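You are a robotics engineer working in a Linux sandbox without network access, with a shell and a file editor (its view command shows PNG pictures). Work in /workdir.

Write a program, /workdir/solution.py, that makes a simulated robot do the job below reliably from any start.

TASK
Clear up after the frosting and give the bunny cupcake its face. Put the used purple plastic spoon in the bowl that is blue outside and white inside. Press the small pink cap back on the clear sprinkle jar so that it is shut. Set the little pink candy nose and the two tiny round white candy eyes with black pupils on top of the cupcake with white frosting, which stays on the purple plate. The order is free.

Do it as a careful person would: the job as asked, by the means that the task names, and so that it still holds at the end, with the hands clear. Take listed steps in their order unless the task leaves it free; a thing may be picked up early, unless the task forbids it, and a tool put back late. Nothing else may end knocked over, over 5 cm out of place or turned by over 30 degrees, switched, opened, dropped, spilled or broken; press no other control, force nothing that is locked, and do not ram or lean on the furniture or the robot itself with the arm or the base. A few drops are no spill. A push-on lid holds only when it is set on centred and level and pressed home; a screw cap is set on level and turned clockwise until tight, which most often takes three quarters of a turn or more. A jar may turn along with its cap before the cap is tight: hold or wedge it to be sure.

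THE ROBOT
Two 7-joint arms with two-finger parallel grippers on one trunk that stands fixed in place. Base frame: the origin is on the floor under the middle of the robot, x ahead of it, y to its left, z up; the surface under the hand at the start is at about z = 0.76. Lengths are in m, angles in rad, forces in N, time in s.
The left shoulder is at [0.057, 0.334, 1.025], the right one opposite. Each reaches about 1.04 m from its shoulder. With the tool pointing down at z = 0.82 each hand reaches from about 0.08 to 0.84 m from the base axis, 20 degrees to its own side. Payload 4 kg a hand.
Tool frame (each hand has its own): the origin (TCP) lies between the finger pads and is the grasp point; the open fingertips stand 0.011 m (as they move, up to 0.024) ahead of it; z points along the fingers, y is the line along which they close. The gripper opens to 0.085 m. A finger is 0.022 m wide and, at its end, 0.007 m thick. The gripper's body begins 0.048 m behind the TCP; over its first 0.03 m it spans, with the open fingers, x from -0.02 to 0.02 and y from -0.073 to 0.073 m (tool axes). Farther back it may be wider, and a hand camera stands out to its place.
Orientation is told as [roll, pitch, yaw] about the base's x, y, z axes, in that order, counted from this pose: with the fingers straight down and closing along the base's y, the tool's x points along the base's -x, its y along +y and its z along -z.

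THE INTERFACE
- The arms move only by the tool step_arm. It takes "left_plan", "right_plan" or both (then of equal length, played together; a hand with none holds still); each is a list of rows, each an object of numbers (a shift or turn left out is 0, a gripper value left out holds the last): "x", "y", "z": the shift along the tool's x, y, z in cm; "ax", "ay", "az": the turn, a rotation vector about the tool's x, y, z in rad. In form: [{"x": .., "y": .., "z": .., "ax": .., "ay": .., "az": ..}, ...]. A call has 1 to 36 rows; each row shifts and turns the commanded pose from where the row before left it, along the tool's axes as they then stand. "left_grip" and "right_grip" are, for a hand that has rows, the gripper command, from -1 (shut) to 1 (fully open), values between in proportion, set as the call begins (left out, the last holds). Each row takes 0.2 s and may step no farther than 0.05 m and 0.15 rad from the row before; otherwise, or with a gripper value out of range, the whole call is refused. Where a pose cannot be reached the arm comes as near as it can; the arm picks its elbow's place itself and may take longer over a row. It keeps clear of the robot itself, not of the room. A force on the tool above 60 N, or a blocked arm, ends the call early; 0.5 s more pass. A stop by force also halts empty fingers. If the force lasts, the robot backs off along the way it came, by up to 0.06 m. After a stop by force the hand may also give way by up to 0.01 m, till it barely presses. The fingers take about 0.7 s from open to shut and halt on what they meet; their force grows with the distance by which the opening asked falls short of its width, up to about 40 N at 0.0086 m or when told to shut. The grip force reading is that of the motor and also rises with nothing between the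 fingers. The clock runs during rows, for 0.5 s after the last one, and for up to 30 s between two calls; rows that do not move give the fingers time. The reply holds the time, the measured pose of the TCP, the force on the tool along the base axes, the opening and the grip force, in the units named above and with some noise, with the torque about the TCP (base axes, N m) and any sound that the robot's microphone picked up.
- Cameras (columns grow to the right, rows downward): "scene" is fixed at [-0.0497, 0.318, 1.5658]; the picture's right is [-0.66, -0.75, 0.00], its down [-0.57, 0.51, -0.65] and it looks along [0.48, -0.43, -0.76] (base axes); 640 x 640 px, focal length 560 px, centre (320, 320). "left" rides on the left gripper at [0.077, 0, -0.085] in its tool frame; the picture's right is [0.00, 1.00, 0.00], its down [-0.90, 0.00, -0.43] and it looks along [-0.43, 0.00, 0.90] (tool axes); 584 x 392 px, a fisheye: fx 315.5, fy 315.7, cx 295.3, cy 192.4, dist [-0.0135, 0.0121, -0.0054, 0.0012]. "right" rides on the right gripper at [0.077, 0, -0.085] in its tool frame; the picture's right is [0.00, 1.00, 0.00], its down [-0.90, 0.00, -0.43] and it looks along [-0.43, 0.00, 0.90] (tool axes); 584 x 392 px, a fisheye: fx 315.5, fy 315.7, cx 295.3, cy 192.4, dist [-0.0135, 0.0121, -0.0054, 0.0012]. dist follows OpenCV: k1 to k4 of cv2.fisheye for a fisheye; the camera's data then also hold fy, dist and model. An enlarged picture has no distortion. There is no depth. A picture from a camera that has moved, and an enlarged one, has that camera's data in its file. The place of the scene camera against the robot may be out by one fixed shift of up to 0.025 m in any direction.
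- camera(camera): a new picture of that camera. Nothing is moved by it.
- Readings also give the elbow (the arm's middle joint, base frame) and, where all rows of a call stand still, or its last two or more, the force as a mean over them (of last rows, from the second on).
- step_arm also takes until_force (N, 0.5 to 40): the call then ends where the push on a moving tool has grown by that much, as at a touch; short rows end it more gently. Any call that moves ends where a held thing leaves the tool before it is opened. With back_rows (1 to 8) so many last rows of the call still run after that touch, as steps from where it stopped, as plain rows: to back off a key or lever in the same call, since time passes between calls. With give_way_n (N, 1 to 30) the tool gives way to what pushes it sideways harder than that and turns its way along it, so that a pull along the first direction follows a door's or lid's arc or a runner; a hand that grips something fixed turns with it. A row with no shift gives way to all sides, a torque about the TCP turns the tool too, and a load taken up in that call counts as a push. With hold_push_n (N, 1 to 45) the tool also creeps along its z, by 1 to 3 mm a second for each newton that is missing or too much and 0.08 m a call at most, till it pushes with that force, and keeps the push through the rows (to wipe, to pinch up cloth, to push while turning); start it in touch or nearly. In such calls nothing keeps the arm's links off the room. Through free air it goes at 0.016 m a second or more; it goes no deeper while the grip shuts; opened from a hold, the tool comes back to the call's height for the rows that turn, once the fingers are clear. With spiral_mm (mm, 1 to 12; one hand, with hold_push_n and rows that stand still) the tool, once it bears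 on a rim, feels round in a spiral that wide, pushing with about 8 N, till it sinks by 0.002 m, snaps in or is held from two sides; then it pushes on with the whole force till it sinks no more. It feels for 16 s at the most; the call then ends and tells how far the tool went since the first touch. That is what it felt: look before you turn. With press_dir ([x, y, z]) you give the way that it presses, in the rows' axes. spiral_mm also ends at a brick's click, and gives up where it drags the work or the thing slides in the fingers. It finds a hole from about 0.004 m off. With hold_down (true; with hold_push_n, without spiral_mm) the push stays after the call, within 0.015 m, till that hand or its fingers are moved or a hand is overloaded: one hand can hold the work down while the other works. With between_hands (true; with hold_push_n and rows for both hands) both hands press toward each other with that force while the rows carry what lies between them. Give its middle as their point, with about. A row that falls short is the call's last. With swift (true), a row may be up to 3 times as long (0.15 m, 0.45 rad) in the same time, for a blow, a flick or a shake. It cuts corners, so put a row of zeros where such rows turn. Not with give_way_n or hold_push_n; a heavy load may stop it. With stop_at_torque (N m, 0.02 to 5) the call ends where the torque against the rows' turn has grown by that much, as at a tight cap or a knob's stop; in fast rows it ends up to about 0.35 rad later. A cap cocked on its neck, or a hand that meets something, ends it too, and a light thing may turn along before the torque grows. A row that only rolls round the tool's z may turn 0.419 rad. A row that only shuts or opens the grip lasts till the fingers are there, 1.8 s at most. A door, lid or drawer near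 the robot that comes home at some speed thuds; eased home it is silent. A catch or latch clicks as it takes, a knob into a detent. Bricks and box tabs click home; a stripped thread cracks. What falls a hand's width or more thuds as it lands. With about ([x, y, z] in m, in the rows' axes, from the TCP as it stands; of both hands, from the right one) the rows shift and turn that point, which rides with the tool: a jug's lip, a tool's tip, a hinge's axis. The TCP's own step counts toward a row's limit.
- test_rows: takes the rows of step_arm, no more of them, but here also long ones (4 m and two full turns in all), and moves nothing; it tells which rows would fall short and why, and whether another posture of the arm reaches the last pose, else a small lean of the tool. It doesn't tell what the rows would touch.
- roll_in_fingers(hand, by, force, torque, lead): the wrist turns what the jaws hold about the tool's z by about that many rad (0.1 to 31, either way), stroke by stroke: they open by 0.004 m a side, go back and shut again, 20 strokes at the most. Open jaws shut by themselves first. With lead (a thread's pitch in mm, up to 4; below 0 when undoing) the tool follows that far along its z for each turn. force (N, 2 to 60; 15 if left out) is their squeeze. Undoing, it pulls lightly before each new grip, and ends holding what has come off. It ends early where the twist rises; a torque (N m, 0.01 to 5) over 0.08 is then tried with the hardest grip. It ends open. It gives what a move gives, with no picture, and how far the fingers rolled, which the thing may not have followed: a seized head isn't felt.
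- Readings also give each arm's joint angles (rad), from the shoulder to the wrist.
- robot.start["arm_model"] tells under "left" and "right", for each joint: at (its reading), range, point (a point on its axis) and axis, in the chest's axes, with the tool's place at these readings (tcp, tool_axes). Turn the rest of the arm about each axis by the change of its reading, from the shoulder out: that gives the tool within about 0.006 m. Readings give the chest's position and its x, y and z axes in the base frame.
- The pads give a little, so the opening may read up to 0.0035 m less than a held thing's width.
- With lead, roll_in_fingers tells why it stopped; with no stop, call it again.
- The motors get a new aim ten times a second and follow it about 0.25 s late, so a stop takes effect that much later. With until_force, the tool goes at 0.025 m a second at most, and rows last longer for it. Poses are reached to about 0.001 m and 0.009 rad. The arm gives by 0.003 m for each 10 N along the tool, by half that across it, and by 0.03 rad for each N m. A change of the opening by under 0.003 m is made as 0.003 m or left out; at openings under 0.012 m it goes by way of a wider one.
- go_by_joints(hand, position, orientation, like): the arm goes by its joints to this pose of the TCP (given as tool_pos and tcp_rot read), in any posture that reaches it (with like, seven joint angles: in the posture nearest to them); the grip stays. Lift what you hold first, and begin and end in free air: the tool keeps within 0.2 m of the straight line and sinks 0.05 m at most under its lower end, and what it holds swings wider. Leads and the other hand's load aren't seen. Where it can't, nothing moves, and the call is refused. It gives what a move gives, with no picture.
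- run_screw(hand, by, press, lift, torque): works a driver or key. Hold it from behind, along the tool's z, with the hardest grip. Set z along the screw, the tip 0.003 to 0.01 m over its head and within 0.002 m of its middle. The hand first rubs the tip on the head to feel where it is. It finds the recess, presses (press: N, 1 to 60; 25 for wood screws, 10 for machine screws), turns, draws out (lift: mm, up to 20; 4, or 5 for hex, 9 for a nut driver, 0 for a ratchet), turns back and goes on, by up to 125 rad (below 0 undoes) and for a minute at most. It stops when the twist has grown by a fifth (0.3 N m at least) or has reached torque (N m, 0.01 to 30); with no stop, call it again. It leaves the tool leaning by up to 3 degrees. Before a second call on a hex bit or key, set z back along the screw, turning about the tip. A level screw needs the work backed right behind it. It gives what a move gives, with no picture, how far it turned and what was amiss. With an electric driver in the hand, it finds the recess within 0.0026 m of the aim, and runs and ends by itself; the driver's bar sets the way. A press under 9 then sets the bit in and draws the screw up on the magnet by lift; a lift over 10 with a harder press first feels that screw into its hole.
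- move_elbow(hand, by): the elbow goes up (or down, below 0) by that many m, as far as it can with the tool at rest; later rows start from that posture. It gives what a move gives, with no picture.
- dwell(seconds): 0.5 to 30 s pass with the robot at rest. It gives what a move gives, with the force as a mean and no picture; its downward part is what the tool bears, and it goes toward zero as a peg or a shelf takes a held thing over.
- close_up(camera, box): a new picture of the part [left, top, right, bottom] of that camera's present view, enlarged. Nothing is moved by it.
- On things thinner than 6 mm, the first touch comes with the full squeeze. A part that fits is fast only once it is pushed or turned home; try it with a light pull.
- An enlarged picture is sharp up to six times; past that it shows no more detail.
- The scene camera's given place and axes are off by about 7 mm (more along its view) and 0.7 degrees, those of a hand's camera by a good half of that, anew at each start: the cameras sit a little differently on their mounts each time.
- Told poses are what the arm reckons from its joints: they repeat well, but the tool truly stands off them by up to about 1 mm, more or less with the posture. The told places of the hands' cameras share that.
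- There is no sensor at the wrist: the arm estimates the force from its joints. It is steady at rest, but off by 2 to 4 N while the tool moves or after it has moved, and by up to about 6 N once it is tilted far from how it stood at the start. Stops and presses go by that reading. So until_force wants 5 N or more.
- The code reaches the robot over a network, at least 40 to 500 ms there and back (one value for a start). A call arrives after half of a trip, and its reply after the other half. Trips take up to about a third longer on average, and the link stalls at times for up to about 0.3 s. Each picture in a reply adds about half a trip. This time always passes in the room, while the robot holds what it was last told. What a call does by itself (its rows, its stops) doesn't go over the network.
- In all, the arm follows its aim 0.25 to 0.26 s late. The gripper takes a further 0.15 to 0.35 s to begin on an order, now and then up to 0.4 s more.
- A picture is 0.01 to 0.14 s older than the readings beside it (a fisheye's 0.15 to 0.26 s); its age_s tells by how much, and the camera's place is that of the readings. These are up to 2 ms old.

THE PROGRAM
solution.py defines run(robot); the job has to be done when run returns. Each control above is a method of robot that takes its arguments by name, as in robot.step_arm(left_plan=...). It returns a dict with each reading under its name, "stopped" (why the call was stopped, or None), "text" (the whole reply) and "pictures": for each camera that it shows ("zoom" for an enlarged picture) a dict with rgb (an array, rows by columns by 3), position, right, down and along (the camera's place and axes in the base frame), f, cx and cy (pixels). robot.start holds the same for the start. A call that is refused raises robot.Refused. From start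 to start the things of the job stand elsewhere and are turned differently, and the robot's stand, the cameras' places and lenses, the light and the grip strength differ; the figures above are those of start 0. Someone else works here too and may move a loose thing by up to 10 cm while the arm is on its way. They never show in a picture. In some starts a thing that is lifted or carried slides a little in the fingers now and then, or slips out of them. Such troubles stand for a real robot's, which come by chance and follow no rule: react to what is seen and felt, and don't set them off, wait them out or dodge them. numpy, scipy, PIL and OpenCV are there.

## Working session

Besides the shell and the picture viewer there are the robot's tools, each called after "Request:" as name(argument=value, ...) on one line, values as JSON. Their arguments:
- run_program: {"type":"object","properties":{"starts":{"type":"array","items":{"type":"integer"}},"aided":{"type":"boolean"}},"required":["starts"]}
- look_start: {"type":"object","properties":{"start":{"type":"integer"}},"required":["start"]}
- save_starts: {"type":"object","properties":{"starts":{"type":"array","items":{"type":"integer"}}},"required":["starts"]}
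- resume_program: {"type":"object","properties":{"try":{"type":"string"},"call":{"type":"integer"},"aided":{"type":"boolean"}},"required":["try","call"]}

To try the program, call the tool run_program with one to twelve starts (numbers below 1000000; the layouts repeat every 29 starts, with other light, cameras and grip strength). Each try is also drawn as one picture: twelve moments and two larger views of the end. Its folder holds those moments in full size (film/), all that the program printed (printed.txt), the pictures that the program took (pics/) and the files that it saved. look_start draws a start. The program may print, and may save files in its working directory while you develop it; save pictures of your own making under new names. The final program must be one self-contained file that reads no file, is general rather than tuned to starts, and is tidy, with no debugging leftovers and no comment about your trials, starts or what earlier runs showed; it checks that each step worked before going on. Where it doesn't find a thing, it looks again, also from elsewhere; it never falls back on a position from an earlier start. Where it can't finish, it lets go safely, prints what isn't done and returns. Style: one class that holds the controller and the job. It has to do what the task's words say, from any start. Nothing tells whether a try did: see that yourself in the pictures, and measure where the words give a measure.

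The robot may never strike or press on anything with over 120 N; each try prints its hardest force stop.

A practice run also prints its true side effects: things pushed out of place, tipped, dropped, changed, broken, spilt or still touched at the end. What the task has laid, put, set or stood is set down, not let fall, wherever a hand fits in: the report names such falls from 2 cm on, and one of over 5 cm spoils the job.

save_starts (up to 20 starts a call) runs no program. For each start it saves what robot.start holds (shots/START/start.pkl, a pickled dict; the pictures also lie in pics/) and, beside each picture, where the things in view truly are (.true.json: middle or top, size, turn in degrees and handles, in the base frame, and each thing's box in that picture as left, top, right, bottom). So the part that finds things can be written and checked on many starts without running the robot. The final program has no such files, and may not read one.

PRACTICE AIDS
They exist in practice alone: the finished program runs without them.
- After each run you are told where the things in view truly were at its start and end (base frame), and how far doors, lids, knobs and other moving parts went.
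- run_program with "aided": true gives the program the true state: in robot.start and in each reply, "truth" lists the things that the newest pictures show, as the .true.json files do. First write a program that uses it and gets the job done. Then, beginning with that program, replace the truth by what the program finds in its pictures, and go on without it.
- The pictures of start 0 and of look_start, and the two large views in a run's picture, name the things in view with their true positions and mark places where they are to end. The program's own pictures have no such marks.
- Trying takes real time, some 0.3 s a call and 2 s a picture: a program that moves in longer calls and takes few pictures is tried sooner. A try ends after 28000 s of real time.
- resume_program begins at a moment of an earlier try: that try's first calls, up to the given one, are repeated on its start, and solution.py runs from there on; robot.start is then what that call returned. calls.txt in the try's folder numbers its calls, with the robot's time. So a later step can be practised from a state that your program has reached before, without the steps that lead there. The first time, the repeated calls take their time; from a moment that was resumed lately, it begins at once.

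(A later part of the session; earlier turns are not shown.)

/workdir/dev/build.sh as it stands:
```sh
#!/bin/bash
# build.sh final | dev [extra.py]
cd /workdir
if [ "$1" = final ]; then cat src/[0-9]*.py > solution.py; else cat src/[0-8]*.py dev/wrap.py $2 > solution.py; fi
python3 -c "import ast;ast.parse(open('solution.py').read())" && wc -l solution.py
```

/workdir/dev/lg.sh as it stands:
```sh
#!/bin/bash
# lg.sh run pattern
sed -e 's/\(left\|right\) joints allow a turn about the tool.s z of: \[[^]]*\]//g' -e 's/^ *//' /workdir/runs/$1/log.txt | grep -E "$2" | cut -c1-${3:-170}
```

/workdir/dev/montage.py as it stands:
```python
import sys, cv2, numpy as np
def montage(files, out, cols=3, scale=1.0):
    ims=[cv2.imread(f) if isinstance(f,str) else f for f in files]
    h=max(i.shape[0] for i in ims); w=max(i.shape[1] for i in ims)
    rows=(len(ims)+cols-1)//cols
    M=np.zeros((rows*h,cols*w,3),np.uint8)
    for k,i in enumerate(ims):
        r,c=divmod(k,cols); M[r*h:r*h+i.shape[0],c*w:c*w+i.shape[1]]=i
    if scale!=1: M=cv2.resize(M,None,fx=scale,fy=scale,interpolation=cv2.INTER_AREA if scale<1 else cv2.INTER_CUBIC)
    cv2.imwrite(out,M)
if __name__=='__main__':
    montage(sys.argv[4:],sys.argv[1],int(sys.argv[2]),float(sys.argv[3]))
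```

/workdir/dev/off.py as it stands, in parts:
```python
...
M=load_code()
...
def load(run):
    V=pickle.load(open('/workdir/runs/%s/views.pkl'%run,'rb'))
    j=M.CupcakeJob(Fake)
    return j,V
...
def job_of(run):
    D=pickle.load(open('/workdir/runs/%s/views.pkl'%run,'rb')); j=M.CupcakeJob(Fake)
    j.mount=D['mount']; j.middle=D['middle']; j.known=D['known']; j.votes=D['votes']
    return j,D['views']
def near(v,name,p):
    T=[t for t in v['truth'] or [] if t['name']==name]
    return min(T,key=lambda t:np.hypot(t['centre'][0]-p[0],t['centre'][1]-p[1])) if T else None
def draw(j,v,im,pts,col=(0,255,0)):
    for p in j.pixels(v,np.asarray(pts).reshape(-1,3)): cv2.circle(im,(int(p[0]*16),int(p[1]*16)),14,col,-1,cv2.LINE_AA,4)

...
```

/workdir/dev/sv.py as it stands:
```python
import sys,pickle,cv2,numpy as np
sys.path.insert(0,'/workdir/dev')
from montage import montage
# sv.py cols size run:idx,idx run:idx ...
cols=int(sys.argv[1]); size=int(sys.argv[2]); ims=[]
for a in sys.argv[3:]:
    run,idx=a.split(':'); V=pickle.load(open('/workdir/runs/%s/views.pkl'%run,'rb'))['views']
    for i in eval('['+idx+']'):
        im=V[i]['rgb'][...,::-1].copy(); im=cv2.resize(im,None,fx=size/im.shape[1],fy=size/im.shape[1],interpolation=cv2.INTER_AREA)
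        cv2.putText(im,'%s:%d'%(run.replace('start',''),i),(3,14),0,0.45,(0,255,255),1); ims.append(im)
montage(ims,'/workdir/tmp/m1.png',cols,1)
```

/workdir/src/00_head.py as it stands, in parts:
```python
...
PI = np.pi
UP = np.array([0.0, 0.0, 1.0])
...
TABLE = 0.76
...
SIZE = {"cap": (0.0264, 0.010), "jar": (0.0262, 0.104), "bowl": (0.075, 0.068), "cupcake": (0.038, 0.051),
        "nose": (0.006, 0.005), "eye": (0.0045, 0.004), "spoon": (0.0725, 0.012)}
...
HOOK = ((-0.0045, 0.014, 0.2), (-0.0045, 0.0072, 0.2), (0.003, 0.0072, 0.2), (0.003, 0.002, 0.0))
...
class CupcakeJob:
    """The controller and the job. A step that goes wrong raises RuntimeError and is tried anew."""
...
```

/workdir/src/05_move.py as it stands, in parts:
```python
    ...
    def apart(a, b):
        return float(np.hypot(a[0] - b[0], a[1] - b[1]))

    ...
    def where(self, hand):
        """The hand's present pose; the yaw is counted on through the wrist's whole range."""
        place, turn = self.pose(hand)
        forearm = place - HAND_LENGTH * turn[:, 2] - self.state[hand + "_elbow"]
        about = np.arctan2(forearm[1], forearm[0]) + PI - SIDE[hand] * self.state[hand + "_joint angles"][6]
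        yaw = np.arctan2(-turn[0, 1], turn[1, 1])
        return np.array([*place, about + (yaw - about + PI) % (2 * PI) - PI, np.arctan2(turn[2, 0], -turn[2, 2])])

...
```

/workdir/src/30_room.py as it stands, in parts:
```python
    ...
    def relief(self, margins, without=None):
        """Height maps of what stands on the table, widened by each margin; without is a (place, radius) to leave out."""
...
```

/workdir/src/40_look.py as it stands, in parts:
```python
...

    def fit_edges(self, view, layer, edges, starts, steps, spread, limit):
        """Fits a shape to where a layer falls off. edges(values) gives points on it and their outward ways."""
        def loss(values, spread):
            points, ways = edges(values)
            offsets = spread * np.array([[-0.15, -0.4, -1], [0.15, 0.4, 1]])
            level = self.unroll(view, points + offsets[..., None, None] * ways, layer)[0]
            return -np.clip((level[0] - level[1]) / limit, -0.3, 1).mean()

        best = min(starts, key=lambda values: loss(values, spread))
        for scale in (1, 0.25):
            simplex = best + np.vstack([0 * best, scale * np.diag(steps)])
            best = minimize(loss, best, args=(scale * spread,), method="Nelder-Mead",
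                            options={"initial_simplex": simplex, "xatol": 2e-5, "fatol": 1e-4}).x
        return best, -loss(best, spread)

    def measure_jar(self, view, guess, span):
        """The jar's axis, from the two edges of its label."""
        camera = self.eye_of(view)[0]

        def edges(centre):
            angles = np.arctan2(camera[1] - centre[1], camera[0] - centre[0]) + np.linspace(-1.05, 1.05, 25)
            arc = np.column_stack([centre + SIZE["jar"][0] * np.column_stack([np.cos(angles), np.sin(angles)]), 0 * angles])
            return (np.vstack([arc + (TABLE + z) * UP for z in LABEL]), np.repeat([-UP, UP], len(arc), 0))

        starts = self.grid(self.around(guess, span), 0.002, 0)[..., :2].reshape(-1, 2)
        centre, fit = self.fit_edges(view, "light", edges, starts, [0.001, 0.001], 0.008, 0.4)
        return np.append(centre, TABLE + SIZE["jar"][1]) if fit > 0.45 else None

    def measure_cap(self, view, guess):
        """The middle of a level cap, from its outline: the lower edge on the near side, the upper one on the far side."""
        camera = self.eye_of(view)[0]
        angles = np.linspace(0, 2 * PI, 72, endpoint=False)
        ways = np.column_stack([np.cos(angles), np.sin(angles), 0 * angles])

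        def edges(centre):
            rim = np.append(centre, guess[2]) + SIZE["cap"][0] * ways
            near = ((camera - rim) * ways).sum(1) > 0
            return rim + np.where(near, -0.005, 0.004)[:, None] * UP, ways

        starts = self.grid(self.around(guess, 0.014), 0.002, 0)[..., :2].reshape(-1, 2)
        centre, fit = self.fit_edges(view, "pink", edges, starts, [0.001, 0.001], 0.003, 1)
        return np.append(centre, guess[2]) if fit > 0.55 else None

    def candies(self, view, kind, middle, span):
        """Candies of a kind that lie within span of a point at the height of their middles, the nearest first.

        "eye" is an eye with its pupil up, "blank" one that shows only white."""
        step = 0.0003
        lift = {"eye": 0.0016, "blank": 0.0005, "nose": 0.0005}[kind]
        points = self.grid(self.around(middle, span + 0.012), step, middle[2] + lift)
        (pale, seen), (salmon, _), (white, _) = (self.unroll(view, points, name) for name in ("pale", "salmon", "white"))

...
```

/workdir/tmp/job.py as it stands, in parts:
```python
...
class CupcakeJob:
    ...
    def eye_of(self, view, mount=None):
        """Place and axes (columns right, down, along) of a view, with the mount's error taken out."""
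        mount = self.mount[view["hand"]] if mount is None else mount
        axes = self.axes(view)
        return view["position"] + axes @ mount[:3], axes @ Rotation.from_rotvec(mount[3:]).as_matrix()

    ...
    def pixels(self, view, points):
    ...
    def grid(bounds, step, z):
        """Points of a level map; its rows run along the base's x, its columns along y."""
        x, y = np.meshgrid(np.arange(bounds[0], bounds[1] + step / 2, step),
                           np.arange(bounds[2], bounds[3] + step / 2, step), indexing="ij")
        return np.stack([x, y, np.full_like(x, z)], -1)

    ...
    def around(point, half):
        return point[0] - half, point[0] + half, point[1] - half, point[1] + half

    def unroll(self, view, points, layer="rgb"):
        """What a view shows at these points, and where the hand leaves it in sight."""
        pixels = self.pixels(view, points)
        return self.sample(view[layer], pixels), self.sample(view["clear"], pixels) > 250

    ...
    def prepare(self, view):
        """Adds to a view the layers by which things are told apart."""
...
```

```bash
cd /workdir; for s in 13 30; do dev/lg.sh 019_start$s '.' 125 | awk '/> hook_cap/{c++} c>=1&&c<=3{print}' | grep -E '^(#[0-9]+ l|> hook|< measure_)' | sed 's/stopped in row.*/STOP/;s/cpu.*//' | head -$((s==13?30:10)); echo; done; grep -m3 -n -A3 "until_force" runs/019_start13/calls.txt | cut -c1-250 | head -5
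```

```text
> hook_cap left [0.7408 0.0749 0.8640]
#40 l t87.5 n6 [0.7378 0.0841 0.8942] F [0.9, 0.1, 0.2] w 0.0529 g18.9
#41 l t89.8 n7 [0.7375 0.0841 0.8867] F [1.8, -0.4, -0.4] w 0.0529 g18.8
#42 l t92.2 n8 [0.7404 0.0776 0.8877] F [0.9, 0.0, -0.1] w 0.0529 g18.2
#43 l t94.4 n6 [0.7421 0.0743 0.8862] F [-0.4, 1.1, 3.4] w 0.0529 g19.4
#44 l t97.2 n12 [0.7430 0.0747 0.8832] F [0.4, 0.2, 0.8] w 0.0514 g19.3 STOP
#46 l t100.2 n8 [0.7394 0.0768 0.9009] F [-0.5, -0.2, -0.2] w 0.0514 g19.8
#48 l t107.0 n26 [0.3812 0.1441 0.8448] F [-1.4, 0.0, 1.2] w 0.0514 g19.2
#49 l t110.8 n15 [0.3801 0.1425 0.7881] F [0.2, 0.2, 1.4] w 0.0514 g19.0
#50 l t113.1 n7 [0.3806 0.1425 0.7819] F [0.7, -1.5, 4.7] w 0.0514 g19.6
#51 l t115.1 n4 [0.3806 0.1425 0.7809] F [0.2, -1.0, 1.8] w 0.0684 g0.1
#52 l t117.2 n6 [0.3804 0.1426 0.8007] F [-1.3, -0.6, 0.6] w 0.0684 g0.1
#53 l t119.9 n9 [0.3935 0.1780 0.9204] F [-1.3, 0.9, 0.3] w 0.0851 g0.0
< measure_cap [0.3792 0.1409 0.7650] ERR[cap] mm [-0.8  1.9] z 0.765 tilt 0 
#56 l t123.9 n8 [0.3799 0.1434 0.8383] F [-0.6, 1.0, 1.0] w 0.0684 g0.1
#57 l t126.6 n9 [0.3815 0.1428 0.8083] F [-0.1, 0.0, 1.1] w 0.0684 g0.1
< measure_cap [0.3790 0.1412 0.7650] ERR[cap] mm [-1.   2.2] z 0.765 tilt 0 
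#59 l t129.0 n4 [0.3802 0.1433 0.7950] F [-0.5, -0.2, 1.2] w 0.0684 g0.0
#60 l t130.9 n5 [0.3809 0.1432 0.7858] F [-0.2, 0.5, 0.8] w 0.0684 g0.0
#61 l t134.0 n14 [0.3814 0.1432 0.7782] F [0.1, 0.6, 1.7] w 0.0684 g0.7 STOP
#62 l t135.0 n1 [0.3812 0.1430 0.7816] F [-0.7, 1.0, 0.6] w 0.0684 g0.0
#63 l t137.1 n4 [0.3813 0.1431 0.7820] F [-0.5, 1.3, 1.3] w 0.0522 g19.4
#64 l t139.1 n6 [0.3816 0.1433 0.7954] F [-1.0, 0.9, 1.2] w 0.0522 g19.3
< measure_cap [0.3799 0.1412 0.7784] ERR[cap] mm [-1.1  1.2] z 0.779 tilt 0 
#66 l t146.3 n27 [0.7394 0.0763 0.9038] F [-0.8, -0.5, 0.7] w 0.0522 g19.0
< measure_jar [0.7427 0.0741 0.8640] ERR[jar] mm [-1.3  0.1] z 0.812 tilt 0 
< measure_cap [0.7398 0.0736 0.8868] ERR[cap] mm [-1.2  0.6] z 0.887 tilt 1 
> hook_cap left [0.7433 0.0728 0.8640]
#68 l t149.1 n6 [0.7401 0.0827 0.8939] F [0.4, 0.7, -1.0] w 0.0522 g19.0
#69 l t151.4 n7 [0.7402 0.0831 0.8875] F [-0.8, 0.5, -0.9] w 0.0522 g19.2

> hook_cap left [0.4070 0.0555 0.8640]
#40 l t70.5 n6 [0.4035 0.0624 0.8938] F [-0.7, -0.5, 1.4] w 0.0536 g19.8
#41 l t72.4 n7 [0.4036 0.0635 0.8863] F [0.4, -0.6, 2.1] w 0.0536 g19.8
#42 l t74.6 n8 [0.4081 0.0559 0.8868] F [-0.6, -1.2, 0.7] w 0.0536 g19.6
#43 l t76.3 n6 [0.4090 0.0537 0.8816] F [0.0, -1.2, 2.1] w 0.0536 g20.0
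#44 l t78.5 n12 [0.4088 0.0539 0.8781] F [-0.1, -1.1, 2.9] w 0.0536 g20.0 STOP
#46 l t80.9 n9 [0.4076 0.0552 0.8992] F [0.1, -0.5, 0.2] w 0.0536 g20.0
< measure_jar [0.4079 0.0538 0.8640] ERR[jar] mm [-1.1  0.8] z 0.812 tilt 0 
< measure_cap [0.4068 0.0546 0.8834] ERR[cap] mm [-1.2 -0.4] z 0.884 tilt 1 
> hook_cap left [0.4086 0.0525 0.8640]
```

```bash
cd /workdir; sed -i 's/^HOOK = .*/HOOK = ((-0.005, 0.014, 0.25), (-0.005, 0.0072, 0.25), (0.0, 0.0072, 0.25), (0.001, 0.0048, 0.22),\n        (0.004, -0.0005, 0.0), (0.0025, -0.001, 0.0))/' src/00_head.py; grep -A1 ^HOOK src/00_head.py; dev/build.sh dev dev/x_cap.py
```

```text
HOOK = ((-0.005, 0.014, 0.25), (-0.005, 0.0072, 0.25), (0.0, 0.0072, 0.25), (0.001, 0.0048, 0.22),
        (0.004, -0.0005, 0.0), (0.0025, -0.001, 0.0))
1282 solution.py
```

Request:
run_program(starts=[13,39], aided=true)

```text
start 13: the program ran to its end; ended at 276 s after 144 calls; force stops 0; side effects: sprinkle jar/cap is still touched; picture: runs/020_start13/film.png
truly, at the start (base frame, m): plastic spoon middle [0.317, -0.291, 0.766], turned 163.0 degrees; cereal bowl middle [0.519, -0.25, 0.794], turned 90.0 degrees; sprinkle jar middle [0.742, 0.074, 0.812], turned 91.0 degrees; candy nose middle [0.564, -0.085, 0.762], turned 53.0 degrees; frosted cupcake middle [0.356, -0.081, 0.789]; candy eye middle [0.633, 0.169, 0.762], turned -8.0 degrees; candy eye middle [0.64, 0.194, 0.762], turned -97.0 degrees; sugar bunny ear middle [0.396, -0.139, 0.765], turned 114.0 degrees; sugar bunny ear middle [0.408, -0.112, 0.765], turned 98.0 degrees; liquorice whisker middle [0.332, -0.143, 0.764], turned 150.0 degrees; golden syrup bottle flip lid middle [0.57, 0.4, 0.931], turned to -0.0 degrees (shut 0.0, open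 150.0); jar cap middle [0.38, 0.14, 0.765], turned 90.0 degrees; plastic plate middle [0.354, -0.1, 0.77], turned 93.0 degrees; liquorice whisker middle [0.32, -0.118, 0.764], turned 120.0 degrees; liquorice whisker middle [0.299, -0.094, 0.764], turned 90.0 degrees; golden syrup bottle middle [0.57, 0.4, 0.843], turned 110.0 degrees
truly, at the end (base frame, m): plastic spoon middle [0.317, -0.291, 0.766], turned 163.0 degrees; cereal bowl middle [0.519, -0.25, 0.794], turned 90.0 degrees; sprinkle jar middle [0.761, 0.076, 0.812], turned 80.0 degrees; candy nose middle [0.564, -0.085, 0.762], turned 53.0 degrees; frosted cupcake middle [0.356, -0.081, 0.789]; candy eye middle [0.633, 0.169, 0.762], turned -8.0 degrees; candy eye middle [0.64, 0.194, 0.762], turned -97.0 degrees; jar cap middle [0.758, 0.078, 0.878], turned -161.0 degrees; frosting tub middle [0.85, 0.1, 0.806], turned 90.0 degrees; sponge middle [0.739, -0.055, 0.776]; tub lid middle [0.87, 0.23, 0.764], turned 90.0 degrees; ramekin middle [0.675, 0.345, 0.783], turned 90.0 degrees; sugar bunny ear middle [0.732, -0.198, 0.765], turned 130.0 degrees; sugar bunny ear middle [0.739, -0.235, 0.765], turned 82.0 degrees; turntable platter middle [0.615, -0.53, 0.823], turned to 0.0 degrees (shut 0.0, open 360.0); plastic plate middle [0.699, -0.24, 0.77], turned 86.0 degrees
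truly, parts that move: golden syrup bottle flip lid turns from 0 (shut) to 150 (open) degrees: -0 at the start, -0 to -0 on the way, -0 at the end; turntable platter turns from 0 (shut) to 360 (open) degrees: 0 at the start, 0 to 0 on the way, 0 at the end
CRASH RuntimeError: the cap did not go over the jar's neck

start 39: the program ran to its end; ended at 390 s after 214 calls; force stops 0; side effects: none; picture: runs/020_start39/film.png
truly, at the start (base frame, m): plastic spoon middle [0.337, -0.48, 0.766], turned 8.0 degrees; cereal bowl middle [0.391, -0.308, 0.794], turned -71.0 degrees; sprinkle jar middle [0.615, 0.179, 0.812], turned -54.0 degrees; frosted cupcake middle [0.302, -0.042, 0.789]; jar cap middle [0.38, 0.24, 0.765], turned 90.0 degrees; sugar bunny ear middle [0.342, -0.1, 0.765], turned 114.0 degrees; sugar bunny ear middle [0.354, -0.073, 0.765], turned 98.0 degrees; golden syrup bottle flip lid middle [0.57, 0.5, 0.931], turned to -0.0 degrees (shut 0.0, open 150.0); liquorice whisker middle [0.278, -0.104, 0.764], turned 150.0 degrees; plastic plate middle [0.3, -0.061, 0.77], turned 93.0 degrees; plastic spoon middle [0.36, 0.414, 0.766], turned -174.0 degrees; liquorice whisker middle [0.266, -0.079, 0.764], turned 120.0 degrees; liquorice whisker middle [0.245, -0.055, 0.764], turned 90.0 degrees; plastic plate middle [0.645, -0.201, 0.77], turned 86.0 degrees; sugar bunny ear middle [0.648, -0.239, 0.765], turned -100.0 degrees; turntable platter middle [0.615, -0.43, 0.823], turned to 0.0 degrees (shut 0.0, open 360.0)
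truly, at the end (base frame, m): plastic spoon middle [0.337, -0.48, 0.766], turned 8.0 degrees; cereal bowl middle [0.391, -0.308, 0.794], turned -71.0 degrees; sprinkle jar middle [0.618, 0.176, 0.812], turned -56.0 degrees; candy nose middle [0.6, 0.094, 0.762], turned -16.0 degrees; frosted cupcake middle [0.302, -0.042, 0.789]; candy eye middle [0.533, 0.096, 0.762], turned -95.0 degrees; jar cap middle [0.461, 0.171, 0.765], turned 1.0 degrees; sponge middle [0.685, -0.016, 0.776]; sugar bunny ear middle [0.354, -0.073, 0.765], turned 98.0 degrees; plastic spoon middle [0.36, 0.414, 0.766], turned -174.0 degrees; plastic plate middle [0.3, -0.061, 0.77], turned 93.0 degrees; sugar bunny ear middle [0.342, -0.1, 0.765], turned 114.0 degrees; turntable platter middle [0.615, -0.43, 0.823], turned to 0.0 degrees (shut 0.0, open 360.0); golden syrup bottle flip lid middle [0.57, 0.5, 0.931], turned to -0.0 degrees (shut 0.0, open 150.0); golden syrup bottle middle [0.57, 0.5, 0.843], turned 110.0 degrees; ramekin middle [0.675, 0.445, 0.783], turned 90.0 degrees
truly, parts that move: golden syrup bottle flip lid turns from 0 (shut) to 150 (open) degrees: -0 at the start, -0 to -0 on the way, -0 at the end; turntable platter turns from 0 (shut) to 360 (open) degrees: 0 at the start, 0 to 0 on the way, 0 at the end
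CRASH RuntimeError: stopped in row 11 (left hand): the held thing left the tool; the commanded pose is now the measured one
```

```bash
cd /workdir; cat runs/020_*/cap.txt | cut -c1-200
```

```text
hook (0, 0) True z 0.8620 cap [0.745, 0.074, 0.862] 1 jar ([0.744, 0.074, 0.812], 0) SEATED False
hook (1.5, 0) True z 0.8619 cap [0.749, 0.074, 0.862] 1 jar ([0.749, 0.074, 0.812], 0) SEATED False
hook (0, 1.5) True z 0.8618 cap [0.752, 0.073, 0.862] 0 jar ([0.752, 0.073, 0.812], 0) SEATED False
hook (-1.5, 0) True z 0.8619 cap [0.753, 0.073, 0.862] 0 jar ([0.753, 0.073, 0.812], 0) SEATED False
hook (0, -1.5) True z 0.8618 cap [0.756, 0.074, 0.862] 0 jar ([0.755, 0.074, 0.812], 0) SEATED False
hook (1.2, 1.2) True z 0.8614 cap [0.759, 0.073, 0.862] 0 jar ([0.759, 0.073, 0.812], 0) SEATED False
hook (-1.2, -1.2) True z 0.8614 cap [0.761, 0.074, 0.862] 0 jar ([0.761, 0.074, 0.812], 0) SEATED False
hook (1.2, -1.2) True z 0.8616 cap [0.766, 0.075, 0.862] 0 jar ([0.766, 0.075, 0.812], 0) SEATED False
no jar
hook (0, 0) False z 0.8647 cap [0.618, 0.177, 0.866] 9 jar ([0.619, 0.176, 0.812], 0) no False
   regrip 0.00158960546673792 8
hook (0, 0) !! stopped in row 20 (left hand): the held thing left the tool; the commanded pose is now the measured one
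hook (1.5, 0) !! the cap does not sit right in the fingers
hook (0, 1.5) !! the cap does not sit right in the fingers
hook (-1.5, 0) !! the cap does not sit right in the fingers
hook (0, -1.5) !! the cap does not sit right in the fingers
hook (1.2, 1.2) !! the cap does not sit right in the fingers
hook (-1.2, -1.2) !! the cap does not sit right in the fingers
hook (1.2, -1.2) !! the cap does not sit right in the fingers
```

```bash
cd /workdir
dev/lg.sh 020_start39 '.' 190 | awk '/> pick/{c++} c>=1{print}' | grep -E '^(#[0-9]+ l|> (hook|put_back|pick|recover)|< measure_cap|!!)' | sed 's/stopped in row \([0-9]*\) ([a-z ]*): the \(force\|held\).*/STOP \1 \2/;s/cpu.*//' | cut -c1-125 | uniq | head -48; echo; dev/lg.sh 020_start13 '.' 190 | tail -42 | grep -E '^(#[0-9]+ (l|VIEW)|> (hook|put_back|pick|recover|set_cap|find)|< (measure_|fit)|!!)' | sed 's/stopped in row \([0-9]*\) ([a-z ]*): the \(force\|held\).*/STOP \1 \2/;s/cpu.*//' | cut -c1-125
```

```text
> pick left cap [0.3792 0.2402 0.7650]
#28 l t50.6 n12 [0.3802 0.2405 0.9812] F [-0.1, 0.9, -0.4] w 0.0684 g0.1
#29 l t58.4 n36 [0.3802 0.2415 0.8062] F [-0.5, -0.6, 0.9] w 0.0684 g0.0
#30 l t59.3 n2 [0.3804 0.2415 0.8064] F [-0.6, -0.5, 0.9] w 0.0684 g0.0
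< measure_cap [0.3789 0.2397 0.7650] ERR[cap] mm [-1.1 -0.3] z 0.765 tilt 0 
#32 l t60.9 n4 [0.3791 0.2405 0.7932] F [0.2, -1.6, 0.8] w 0.0684 g0.1
#33 l t62.4 n5 [0.3798 0.2402 0.7845] F [-0.5, -1.0, 0.7] w 0.0684 g0.1
#34 l t65.2 n14 [0.3799 0.2401 0.7768] F [-0.5, -1.8, 1.9] w 0.0684 g0.3 STOP 11 force
#35 l t65.9 n1 [0.3793 0.2401 0.7812] F [-0.5, -1.4, 0.6] w 0.0684 g0.0
#36 l t67.9 n4 [0.3798 0.2402 0.7808] F [-0.7, -1.1, 0.7] w 0.0528 g17.5
#37 l t69.6 n6 [0.3797 0.2402 0.7947] F [-1.0, -1.4, 0.2] w 0.0528 g17.6
< measure_cap [0.3781 0.2403 0.7789] ERR[cap] mm [-1.9  0.3] z 0.779 tilt 0 
#39 l t76.6 n30 [0.6147 0.1788 0.9023] F [0.9, -0.5, 0.6] w 0.0528 g17.5
< measure_cap [0.6133 0.1787 0.8865] ERR[cap] mm [-1.7 -0.3] z 0.887 tilt 0 
> hook_cap left [0.6141 0.1784 0.8640]
#41 l t78.6 n6 [0.6098 0.1851 0.8937] F [0.3, 0.6, 1.0] w 0.0528 g17.3
#42 l t80.5 n7 [0.6095 0.1851 0.8870] F [0.1, 0.6, 0.6] w 0.0528 g17.2
#43 l t82.3 n6 [0.6131 0.1818 0.8868] F [-1.5, 1.6, 3.3] w 0.0528 g17.1
#44 l t83.6 n4 [0.6144 0.1805 0.8837] F [-0.3, 1.4, 0.7] w 0.0528 g17.2
#45 l t85.8 n8 [0.6187 0.1752 0.8827] F [-0.7, 2.0, 5.3] w 0.0525 g17.0
#46 l t87.3 n5 [0.6176 0.1772 0.8814] F [-1.2, 2.1, 8.2] w 0.0525 g17.3
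#47 l t89.2 n12 [0.6173 0.1765 0.8805] F [0.1, 0.5, 1.4] w 0.0520 g15.9 STOP 7 force
#49 l t91.4 n8 [0.6148 0.1781 0.8992] F [0.6, -0.9, -0.5] w 0.0520 g15.8
> put_back [0.3798 0.2402 0.7808 2.2740 -0.0020]
#51 l t96.0 n25 [0.3970 0.2571 0.9474] F [0.5, 0.5, -0.2] w 0.0497 g0.0 heard: thud STOP 20 held
!! RuntimeError STOP 20 held
> recover
#52 l t98.0 n7 [0.3702 0.2877 0.9814] F [1.3, 0.4, 0.4] w 0.0853 g0.1
< measure_cap [0.4063 0.2687 0.7650] ERR[cap] mm [-0.7 -0.3] z 0.765 tilt 180 
> pick left cap [0.4063 0.2687 0.7650]
#55 l t104.1 n23 [0.4055 0.2686 0.8374] F [0.1, -0.9, 1.2] w 0.0684 g0.1
#56 l t106.5 n9 [0.4058 0.2693 0.8072] F [0.5, 0.0, -0.5] w 0.0684 g0.1
< measure_cap [0.4054 0.2650 0.7650] ERR[cap] mm [-1.6 -4. ] z 0.765 tilt 180 
#58 l t108.0 n4 [0.4053 0.2654 0.7935] F [-0.1, 0.6, 0.2] w 0.0684 g0.1
#59 l t109.6 n5 [0.4044 0.2657 0.7849] F [-0.1, 0.6, 0.1] w 0.0684 g0.0
#60 l t112.4 n14 [0.4047 0.2656 0.7767] F [-0.9, -0.9, 0.0] w 0.0684 g0.2 STOP 11 force
#61 l t113.2 n1 [0.4043 0.2657 0.7806] F [-0.5, -0.5, -0.6] w 0.0684 g0.0
#62 l t115.1 n4 [0.4043 0.2657 0.7807] F [-0.5, -0.6, -0.4] w 0.0536 g18.0
#63 l t116.9 n6 [0.4047 0.2654 0.7948] F [-1.0, -0.4, -0.2] w 0.0536 g18.3
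< measure_cap [0.4047 0.2644 0.7791] ERR[cap] mm [-2.3 -4.6] z 0.779 tilt 180 
#65 l t123.0 n26 [0.6145 0.1797 0.9009] F [-0.4, 0.5, 0.0] w 0.0525 g16.0
< measure_cap None  
!! RuntimeError the cap does not sit right in the fingers
> recover
> put_back [0.4043 0.2657 0.7807 3.9622 0.0040]
#67 l t128.8 n25 [0.4035 0.2654 0.8433] F [0.8, 0.5, -0.3] w 0.0525 g16.1
#68 l t132.3 n15 [0.4048 0.2661 0.7868] F [-0.4, -0.1, -0.3] w 0.0525 g15.7
#69 l t134.3 n7 [0.4052 0.2660 0.7807] F [-0.1, -0.2, 2.8] w 0.0525 g15.9

#125 l t236.0 n6 [0.7550 0.0754 0.8878] F [0.0, 0.0, -1.2] w 0.0525 g18.3
#126 l t237.7 n4 [0.7558 0.0757 0.8848] F [0.3, 1.2, -1.2] w 0.0525 g18.4
#127 l t240.4 n9 [0.7636 0.0761 0.8806] F [-1.1, -0.1, 0.2] w 0.0525 g18.5
#128 l t241.9 n3 [0.7629 0.0753 0.8812] F [-1.3, 0.5, -0.2] w 0.0525 g18.5
#129 l t244.4 n12 [0.7626 0.0754 0.8788] F [-0.9, 1.3, 0.8] w 0.0525 g18.7 STOP 8 force
#131 l t247.6 n9 [0.7574 0.0747 0.9011] F [-0.6, 1.6, -1.1] w 0.0525 g18.0
#133 VIEW 26
< fit_edges ([0.7584 0.0755], 0.4161) 
< measure_jar None  
> set_cap left
#134 l t251.6 n8 [0.7380 0.0822 0.9560] F [-0.4, -0.8, -0.7] w 0.0525 g18.6
#135 l t255.5 n15 [0.7583 0.0748 0.9027] F [-1.5, 0.3, -0.4] w 0.0525 g17.9
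#136 VIEW 27
< fit_edges ([0.7579 0.0760], 0.4669) 
< measure_jar [0.7579 0.0760 0.8640] ERR[jar] mm [-8.1  1. ] z 0.812 tilt 0 
< fit_edges ([0.7599 0.0742], 0.6701) 
< measure_cap [0.7599 0.0742 0.8855] ERR[cap] mm [-2.1 -0.8] z 0.886 tilt 0 
> hook_cap left [0.7579 0.0760 0.8640]
#137 l t258.6 n6 [0.7474 0.0758 0.8945] F [0.1, 2.0, -1.7] w 0.0525 g18.2
#138 l t260.8 n7 [0.7468 0.0763 0.8875] F [-0.2, 1.5, -1.5] w 0.0525 g18.4
#139 l t262.9 n6 [0.7524 0.0768 0.8874] F [-0.9, 2.0, -0.9] w 0.0525 g18.3
#140 l t264.6 n4 [0.7532 0.0764 0.8850] F [-0.2, 0.7, -0.7] w 0.0525 g18.4
#141 l t267.6 n8 [0.7613 0.0772 0.8843] F [0.1, 0.5, 3.6] w 0.0522 g19.7
#142 l t269.8 n6 [0.7599 0.0757 0.8848] F [0.3, 0.8, 6.9] w 0.0522 g19.6
#143 l t273.1 n12 [0.7615 0.0773 0.8779] F [0.2, 1.0, 11.7] w 0.0525 g20.2
#144 l t275.7 n9 [0.7556 0.0785 0.8893] F [0.3, 0.4, -2.0] w 0.0525 g19.7
!! RuntimeError the cap did not go over the jar's neck
```

```bash
cd /workdir/dev; python3 - <<'E'
from off import *
for run in ('020_start39','016_start39'):
    j,V=job_of(run)
    print(run,[(i,v['tag'].split('/')[-2:],near(v,'jar cap',[0,0])['tilt']) for i,v in enumerate(V[:34]) if 'dist' not in v and near(v,'jar cap',[0,0]) and i>13])
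E
python3 sv.py 4 340 020_start39:15,16,20,21,22,23 020_start13:26,27
```

```text
020_start39 [(15, ['find', 'measure'], 0), (16, ['pick', 'measure'], 0), (17, ['pick', 'check_load'], 0), (18, [''], 0), (20, ['find', 'measure'], 180), (21, ['pick', 'measure'], 180), (22, ['pick', 'check_load'], 180), (23, [''], 180), (25, ['find', 'measure'], 180), (26, ['pick', 'measure'], 180), (27, ['pick', 'check_load'], 179), (28, [''], 179), (30, ['find', 'measure'], 180), (31, ['pick', 'measure'], 180), (32, ['pick', 'check_load'], 180), (33, [''], 179)]
016_start39 [(15, ['find', 'measure'], 0), (16, ['pick', 'measure'], 0), (17, ['pick', 'check_load'], 0), (18, ['set_cap', 'centre_cap'], 0), (20, ['find', 'measure'], 180), (21, ['shut_jar'], 180), (23, ['find', 'measure'], 180), (25, ['find', 'measure'], 180), (27, ['find', 'measure'], 180), (28, ['pick', 'measure'], 180), (30, ['find', 'measure'], 180), (32, ['find', 'measure'], 180), (33, ['pick', 'measure'], 180)]
```

View /workdir/tmp/m1.png

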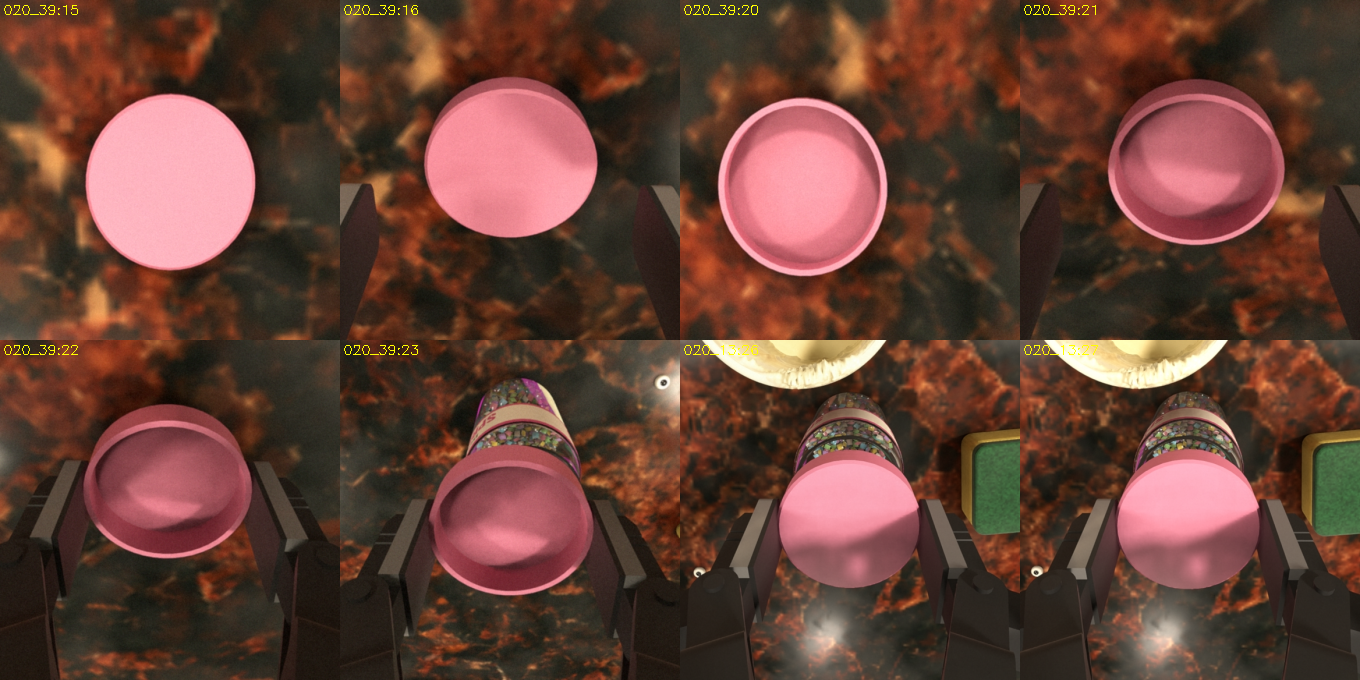

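```bash
cd /workdir/dev; cat > t_jar.py <<'E'
from off import *
import os
runs=[os.path.basename(d) for r in sys.argv[1:] for d in sorted(glob.glob('/workdir/runs/%s_start*'%r))]
base=M.CupcakeJob.fit_edges
def fe(self,*a):
    o=base(self,*a); self.fit=o[1]; return o
M.CupcakeJob.fit_edges=fe
for run in runs:
    j,V=job_of(run); j.gain=pickle.load(open('/workdir/runs/%s/views.pkl'%run,'rb'))['gain']; out=[]
    for i,v in enumerate(V):
        if 'dist' in v or not v['truth']: continue
        t=near(v,'sprinkle jar',[0,0])
        if t is None or t['tilt']>1: continue
        p=np.array(t['centre'][:2]+[0.864])
        if j.apart(v['tool'][0],p)>0.03 or v['tool'][0][2]<0.88: continue
        j.prepare(v); m=j.measure_jar(v,p+[0.004,-0.003,0],0.012); cam=j.eye_of(v)[0]
        ang=np.degrees(np.arctan2(j.apart(cam,p)-0.026,cam[2]-0.833))
        out.append((round(ang),round(float(j.fit),2),None if m is None else round(j.apart(m,p)*1000,1)))
    if out: print(run,len(out),'worst',sorted(out,key=lambda o:o[1])[:2],'maxerr',max(o[2] or 0 for o in out))
E
python3 t_jar.py 015 016 017 019 020
cat > t_over.py <<'E'
from off import *
import os,collections
st=collections.defaultdict(list)
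for run in [os.path.basename(d) for r in sys.argv[1:] for d in sorted(glob.glob('/workdir/runs/%s_start*'%r))]:
    j,V=job_of(run); j.gain=pickle.load(open('/workdir/runs/%s/views.pkl'%run,'rb'))['gain']
    for i,v in enumerate(V):
        if 'dist' in v or not v['truth'] or not v['tag'].endswith(('measure','check_load')): continue
        t=near(v,'jar cap',[0,0])
        if t is None or 10<t['tilt']<170 or t['centre'][2]>0.79: continue
        p=np.array(t['centre'])
        if np.abs(j.pixels(v,p)-292).max()>90: continue
        j.prepare(v); m=j.measure_cap(v,p+[0.003,-0.002,0])
        key=('over' if t['tilt']>90 else 'up',v['tag'].split('/')[-2]+v['tag'].split('/')[-1][0])
        st[key].append((np.nan,np.nan) if m is None else (j.apart(m,p)*1000,j.hollow(v,m) if hasattr(j,'hollow') else 0))
np.set_printoptions(precision=2,suppress=True)
for k in sorted(st):
    A=np.array(st[k]); print(k,len(A),'none',np.isnan(A[:,0]).sum(),'err',np.nanpercentile(A[:,0],[50,100]),'hollow',np.nanpercentile(A[:,1],[0,50,100]))
E
python3 - <<'E'
p='/workdir/src/40_look.py'; s=open(p).read()
s=s.replace('''    def candies(self''','''    def hollow(self, view, cap):
        """How much lighter a cap's rim is than what lies just within it; a cap shows that only with its open side up."""
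        angles = np.linspace(0, 2 * PI, 48, endpoint=False)
        ways = np.column_stack([np.cos(angles), np.sin(angles), 0 * angles])
        light = self.unroll(view, cap + 0.005 * UP + np.linspace(0.019, 0.028, 19)[:, None, None] * ways, "light")[0]
        return float(np.median((light - np.minimum.accumulate(light)).max(0)))

    def candies(self''')
open(p,'w').write(s)
E
python3 t_over.py 013 015 016 017 019 020
```

```text
015_start13 2 worst [(14, 0.87, 1.2), (13, 0.88, 0.9)] maxerr 1.2
015_start2 5 worst [(21, 0.84, 1.0), (18, 0.91, 0.6)] maxerr 1.0
015_start29 3 worst [(21, 0.87, 1.0), (22, 0.87, 0.9)] maxerr 1.0
015_start9 5 worst [(18, 0.88, 0.6), (19, 0.89, 0.4)] maxerr 0.6
016_start30 6 worst [(18, 0.87, 1.1), (19, 0.88, 1.1)] maxerr 1.1
016_start36 3 worst [(20, 0.84, 1.1), (17, 0.87, 0.8)] maxerr 1.1
016_start39 5 worst [(17, 0.87, 1.3), (17, 0.87, 1.3)] maxerr 1.3
016_start4 3 worst [(20, 0.92, 0.9), (19, 0.93, 0.7)] maxerr 0.9
016_start40 3 worst [(17, 0.89, 0.9), (18, 0.9, 1.3)] maxerr 1.3
016_start41 2 worst [(12, 0.88, 1.5), (13, 0.89, 1.4)] maxerr 1.5
016_start45 3 worst [(19, 0.91, 1.3), (20, 0.92, 1.0)] maxerr 1.3
016_start46 3 worst [(19, 0.84, 1.2), (20, 0.85, 1.1)] maxerr 1.2
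017_start13 2 worst [(13, 0.89, 1.4), (13, 0.89, 1.4)] maxerr 1.4
017_start29 5 worst [(20, 0.78, 6.3), (20, 0.86, 1.1)] maxerr 6.3
017_start39 4 worst [(17, 0.87, 1.2), (16, 0.88, 0.7)] maxerr 1.2
019_start13 11 worst [(12, 0.7, 4.6), (11, 0.85, 1.3)] maxerr 4.6
019_start30 12 worst [(17, 0.87, 1.2), (18, 0.88, 1.2)] maxerr 1.5
020_start13 10 worst [(11, 0.42, None), (12, 0.43, None)] maxerr 7.6
020_start39 9 worst [(17, 0.8, 1.4), (17, 0.81, 1.1)] maxerr 1.4Traceback (most recent call last):
  File "/workdir/dev/t_over.py", line 5, in <module>
    j,V=job_of(run); j.gain=pickle.load(open('/workdir/runs/%s/views.pkl'%run,'rb'))['gain']
                            ~~~~~~~~~~~~~~~~~~~~~~~~~~~~~~~~~~~~~~~~~~~~~~~~~~~~~~~~^^^^^^^^
KeyError: 'gain'
```

```bash
cd /workdir/dev; python3 t_over.py 015 016 017 019 020; cat > t_jar2.py <<'E'
from off import *
base=M.CupcakeJob.fit_edges
def fe(self,*a):
    o=base(self,*a); self.fit=o[1]; self.edges=a[2]; self.best=o[0]; return o
M.CupcakeJob.fit_edges=fe
ims=[]
for run in ('017_start29','019_start13','020_start13'):
    j,V=job_of(run); j.gain=pickle.load(open('/workdir/runs/%s/views.pkl'%run,'rb'))['gain']
    for i,v in enumerate(V):
        if 'dist' in v or not v['truth']: continue
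        t=near(v,'sprinkle jar',[0,0])
        if t is None or t['tilt']>1: continue
        p=np.array(t['centre'][:2]+[0.864])
        if j.apart(v['tool'][0],p)>0.03 or v['tool'][0][2]<0.88: continue
        j.prepare(v); m=j.measure_jar(v,p+[0.004,-0.003,0],0.012)
        if j.fit<0.8:
            print(run,i,v['tag'],round(j.fit,2),(j.best-p[:2]).round(4)); im=v['rgb'][...,::-1].copy()
            draw(j,v,im,j.edges(j.best)[0],(0,0,255)); draw(j,v,im,j.edges(p[:2])[0],(0,255,0))
            c=j.pixels(v,j.edges(p[:2])[0]).mean(0).astype(int); ims.append(cv2.resize(im[max(c[1]-90,0):max(c[1]-90,0)+180,c[0]-110:c[0]+110],None,fx=2,fy=2))
cv2.imwrite('/workdir/tmp/m1.png',np.hstack(ims[:3]))
E
python3 t_jar2.py
```

```text
('over', 'findm') 10 none 0 err [1.11 1.54] hollow [0.6  0.69 0.69]
('over', 'pickc') 8 none 0 err [5.09 5.24] hollow [0.8  0.82 0.85]
('over', 'pickm') 10 none 0 err [4.14 4.46] hollow [0.8  0.85 0.89]
('up', 'findm') 20 none 0 err [1.2  2.04] hollow [0.06 0.08 0.1 ]
('up', 'pickc') 20 none 0 err [1.37 2.17] hollow [0.05 0.1  0.2 ]
('up', 'pickm') 20 none 0 err [1.31 2.43] hollow [0.01 0.03 0.09]
017_start29 21 shut_jar/retake_cap/check_load 0.78 [-0.0063 -0.0003]
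019_start13 26  0.7 [-0.0022  0.004 ]
020_start13 20  0.45 [-0.0076  0.0008]
020_start13 24  0.42 [-0.0074 -0.    ]
020_start13 25  0.43 [-0.0078  0.0006]
020_start13 26  0.78 [-0.0014 -0.0003]
020_start13 27 set_cap 0.78 [-0.0015 -0.0003]
```

View /workdir/tmp/m1.png

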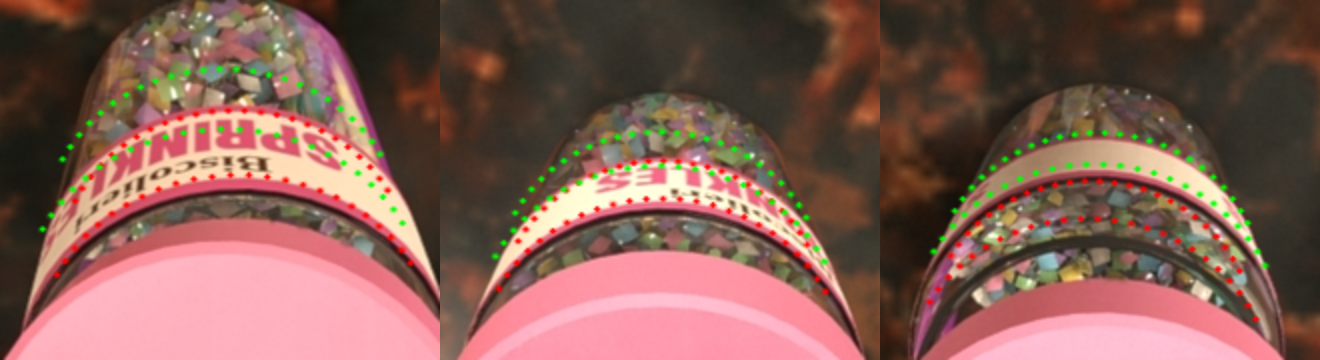

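```bash
cd /workdir; python3 - <<'E'
p='/workdir/src/40_look.py'; s=open(p).read()
s=s.replace('''        starts = self.grid(self.around(guess, span), 0.002, 0)[..., :2].reshape(-1, 2)
        centre, fit = self.fit_edges(view, "light", edges, starts, [0.001, 0.001], 0.008, 0.4)
        return np.append(centre, TABLE + SIZE["jar"][1]) if fit > 0.45 else None
''','''        centre, fit = self.fit_edges(view, "light", edges, self.around(guess, span), 0.008, 0.4)
        return np.append(centre, TABLE + SIZE["jar"][1]) if fit > 0.55 else None
''')
s=s.replace('''    def fit_edges(self, view, layer, edges, starts, steps, spread, limit):
        """Fits a shape to where a layer falls off. edges(values) gives points on it and their outward ways."""
        def loss(values, spread):
            points, ways = edges(values)
''','''    def fit_edges(self, view, layer, edges, bounds, spread, limit):
        """Fits a shape to where a layer falls off. edges(centre) gives points on it and their outward ways."""
        def loss(centre, spread):
            points, ways = edges(centre)
''').replace('''        best = min(starts, key=lambda values: loss(values, spread))
''','''        best = min(self.grid(bounds, 0.001, 0)[..., :2].reshape(-1, 2), key=lambda centre: loss(centre, spread))
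''').replace("simplex = best + np.vstack([0 * best, scale * np.diag(steps)])","simplex = best + 0.001 * scale * np.eye(3, 2, -1)")
a=s.index('    def measure_cap('); b=s.index('    def candies(')
s=s[:a]+'''    def measure_cap(self, view, guess):
        """The middle of a level cap: from its outline or, if it lies open side up, from the inner edge of its rim."""
        camera = self.eye_of(view)[0]
        angles = np.linspace(0, 2 * PI, 72, endpoint=False)
        ways = np.column_stack([np.cos(angles), np.sin(angles), 0 * angles])

        def outline(centre):
            wall = np.append(centre, guess[2]) + SIZE["cap"][0] * ways
            near = ((camera - wall) * ways).sum(1) > 0
            return wall + np.where(near, -0.005, 0.004)[:, None] * UP, ways

        def rim(centre):
            return np.append(centre, guess[2] + 0.005) + 0.0246 * ways, -ways

        centre, fit = self.fit_edges(view, "pink", outline, self.around(guess, 0.014), 0.003, 1)
        inner, hollow = self.fit_edges(view, "light", rim, self.around(centre, 0.007), 0.0015, 0.4)
        self.overturned = fit > 0.3 and hollow > 0.55
        return np.append(inner if self.overturned else centre, guess[2]) if fit > 0.55 or self.overturned else None

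'''+s[b:]
open(p,'w').write(s)
p='dev/t_over.py'; s=open(p).read()
s=s.replace("st=coll","base=M.CupcakeJob.fit_edges\ndef fe(self,*a):\n    o=base(self,*a); self.fit=o[1]; return o\nM.CupcakeJob.fit_edges=fe\nst=coll").replace("j.hollow(v,m) if hasattr(j,'hollow') else 0","j.fit").replace("v['tag'].endswith(('measure','check_load'))","v['tag'].endswith(('measure','check_load','set_cap','centre_cap'))").replace(" or t['centre'][2]>0.79","").replace(">90: continue",">130: continue").replace("v['tag'].split('/')[-2]+v['tag'].split('/')[-1][0]","v['tag'][-9:]")
open(p,'w').write(s)
E
cd dev; python3 t_over.py 015 016 017 019 020; python3 t_jar.py 019 020; python3 - <<'E'
from off import *
ims=[]
for run in ('020_start39','016_start41','016_start46'):
    j,V=job_of(run); h,=j.relief([0.0]); im=cv2.applyColorMap(np.clip((h-0.76)/0.19*255,0,255).astype(np.uint8),cv2.COLORMAP_TURBO)[::-1,::-1]
    ims.append(cv2.resize(im,None,fx=0.65,fy=0.65))
cv2.imwrite('/workdir/tmp/m1.png',np.hstack(ims))
E
```

```text
('over', 'd/measure') 10 none 0 err [1.09 1.72] hollow [0.78 0.91 0.93]
('over', 'heck_load') 8 none 0 err [2.87 3.12] hollow [0.67 0.72 0.74]
('over', 'k/measure') 10 none 0 err [2.42 2.71] hollow [0.68 0.89 0.9 ]
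('up', 'd/measure') 27 none 0 err [1.1  2.04] hollow [0.02 0.16 0.23]
('up', 'entre_cap') 29 none 0 err [1.26 2.19] hollow [0.06 0.1  0.15]
('up', 'heck_load') 20 none 0 err [1.37 2.17] hollow [0.07 0.11 0.15]
('up', 'k/measure') 20 none 0 err [1.31 2.43] hollow [0.04 0.1  0.18]
('up', 'set_cap') 3 none 0 err [1.51 1.59] hollow [0.09 0.12 0.13]
019_start13 11 worst [(12, 0.71, 4.5), (11, 0.85, 1.4)] maxerr 4.5
019_start30 12 worst [(17, 0.87, 1.2), (18, 0.88, 1.2)] maxerr 1.5
020_start13 10 worst [(11, 0.78, 1.4), (11, 0.78, 1.5)] maxerr 1.6
020_start39 9 worst [(17, 0.8, 1.4), (17, 0.81, 1.1)] maxerr 1.4
```

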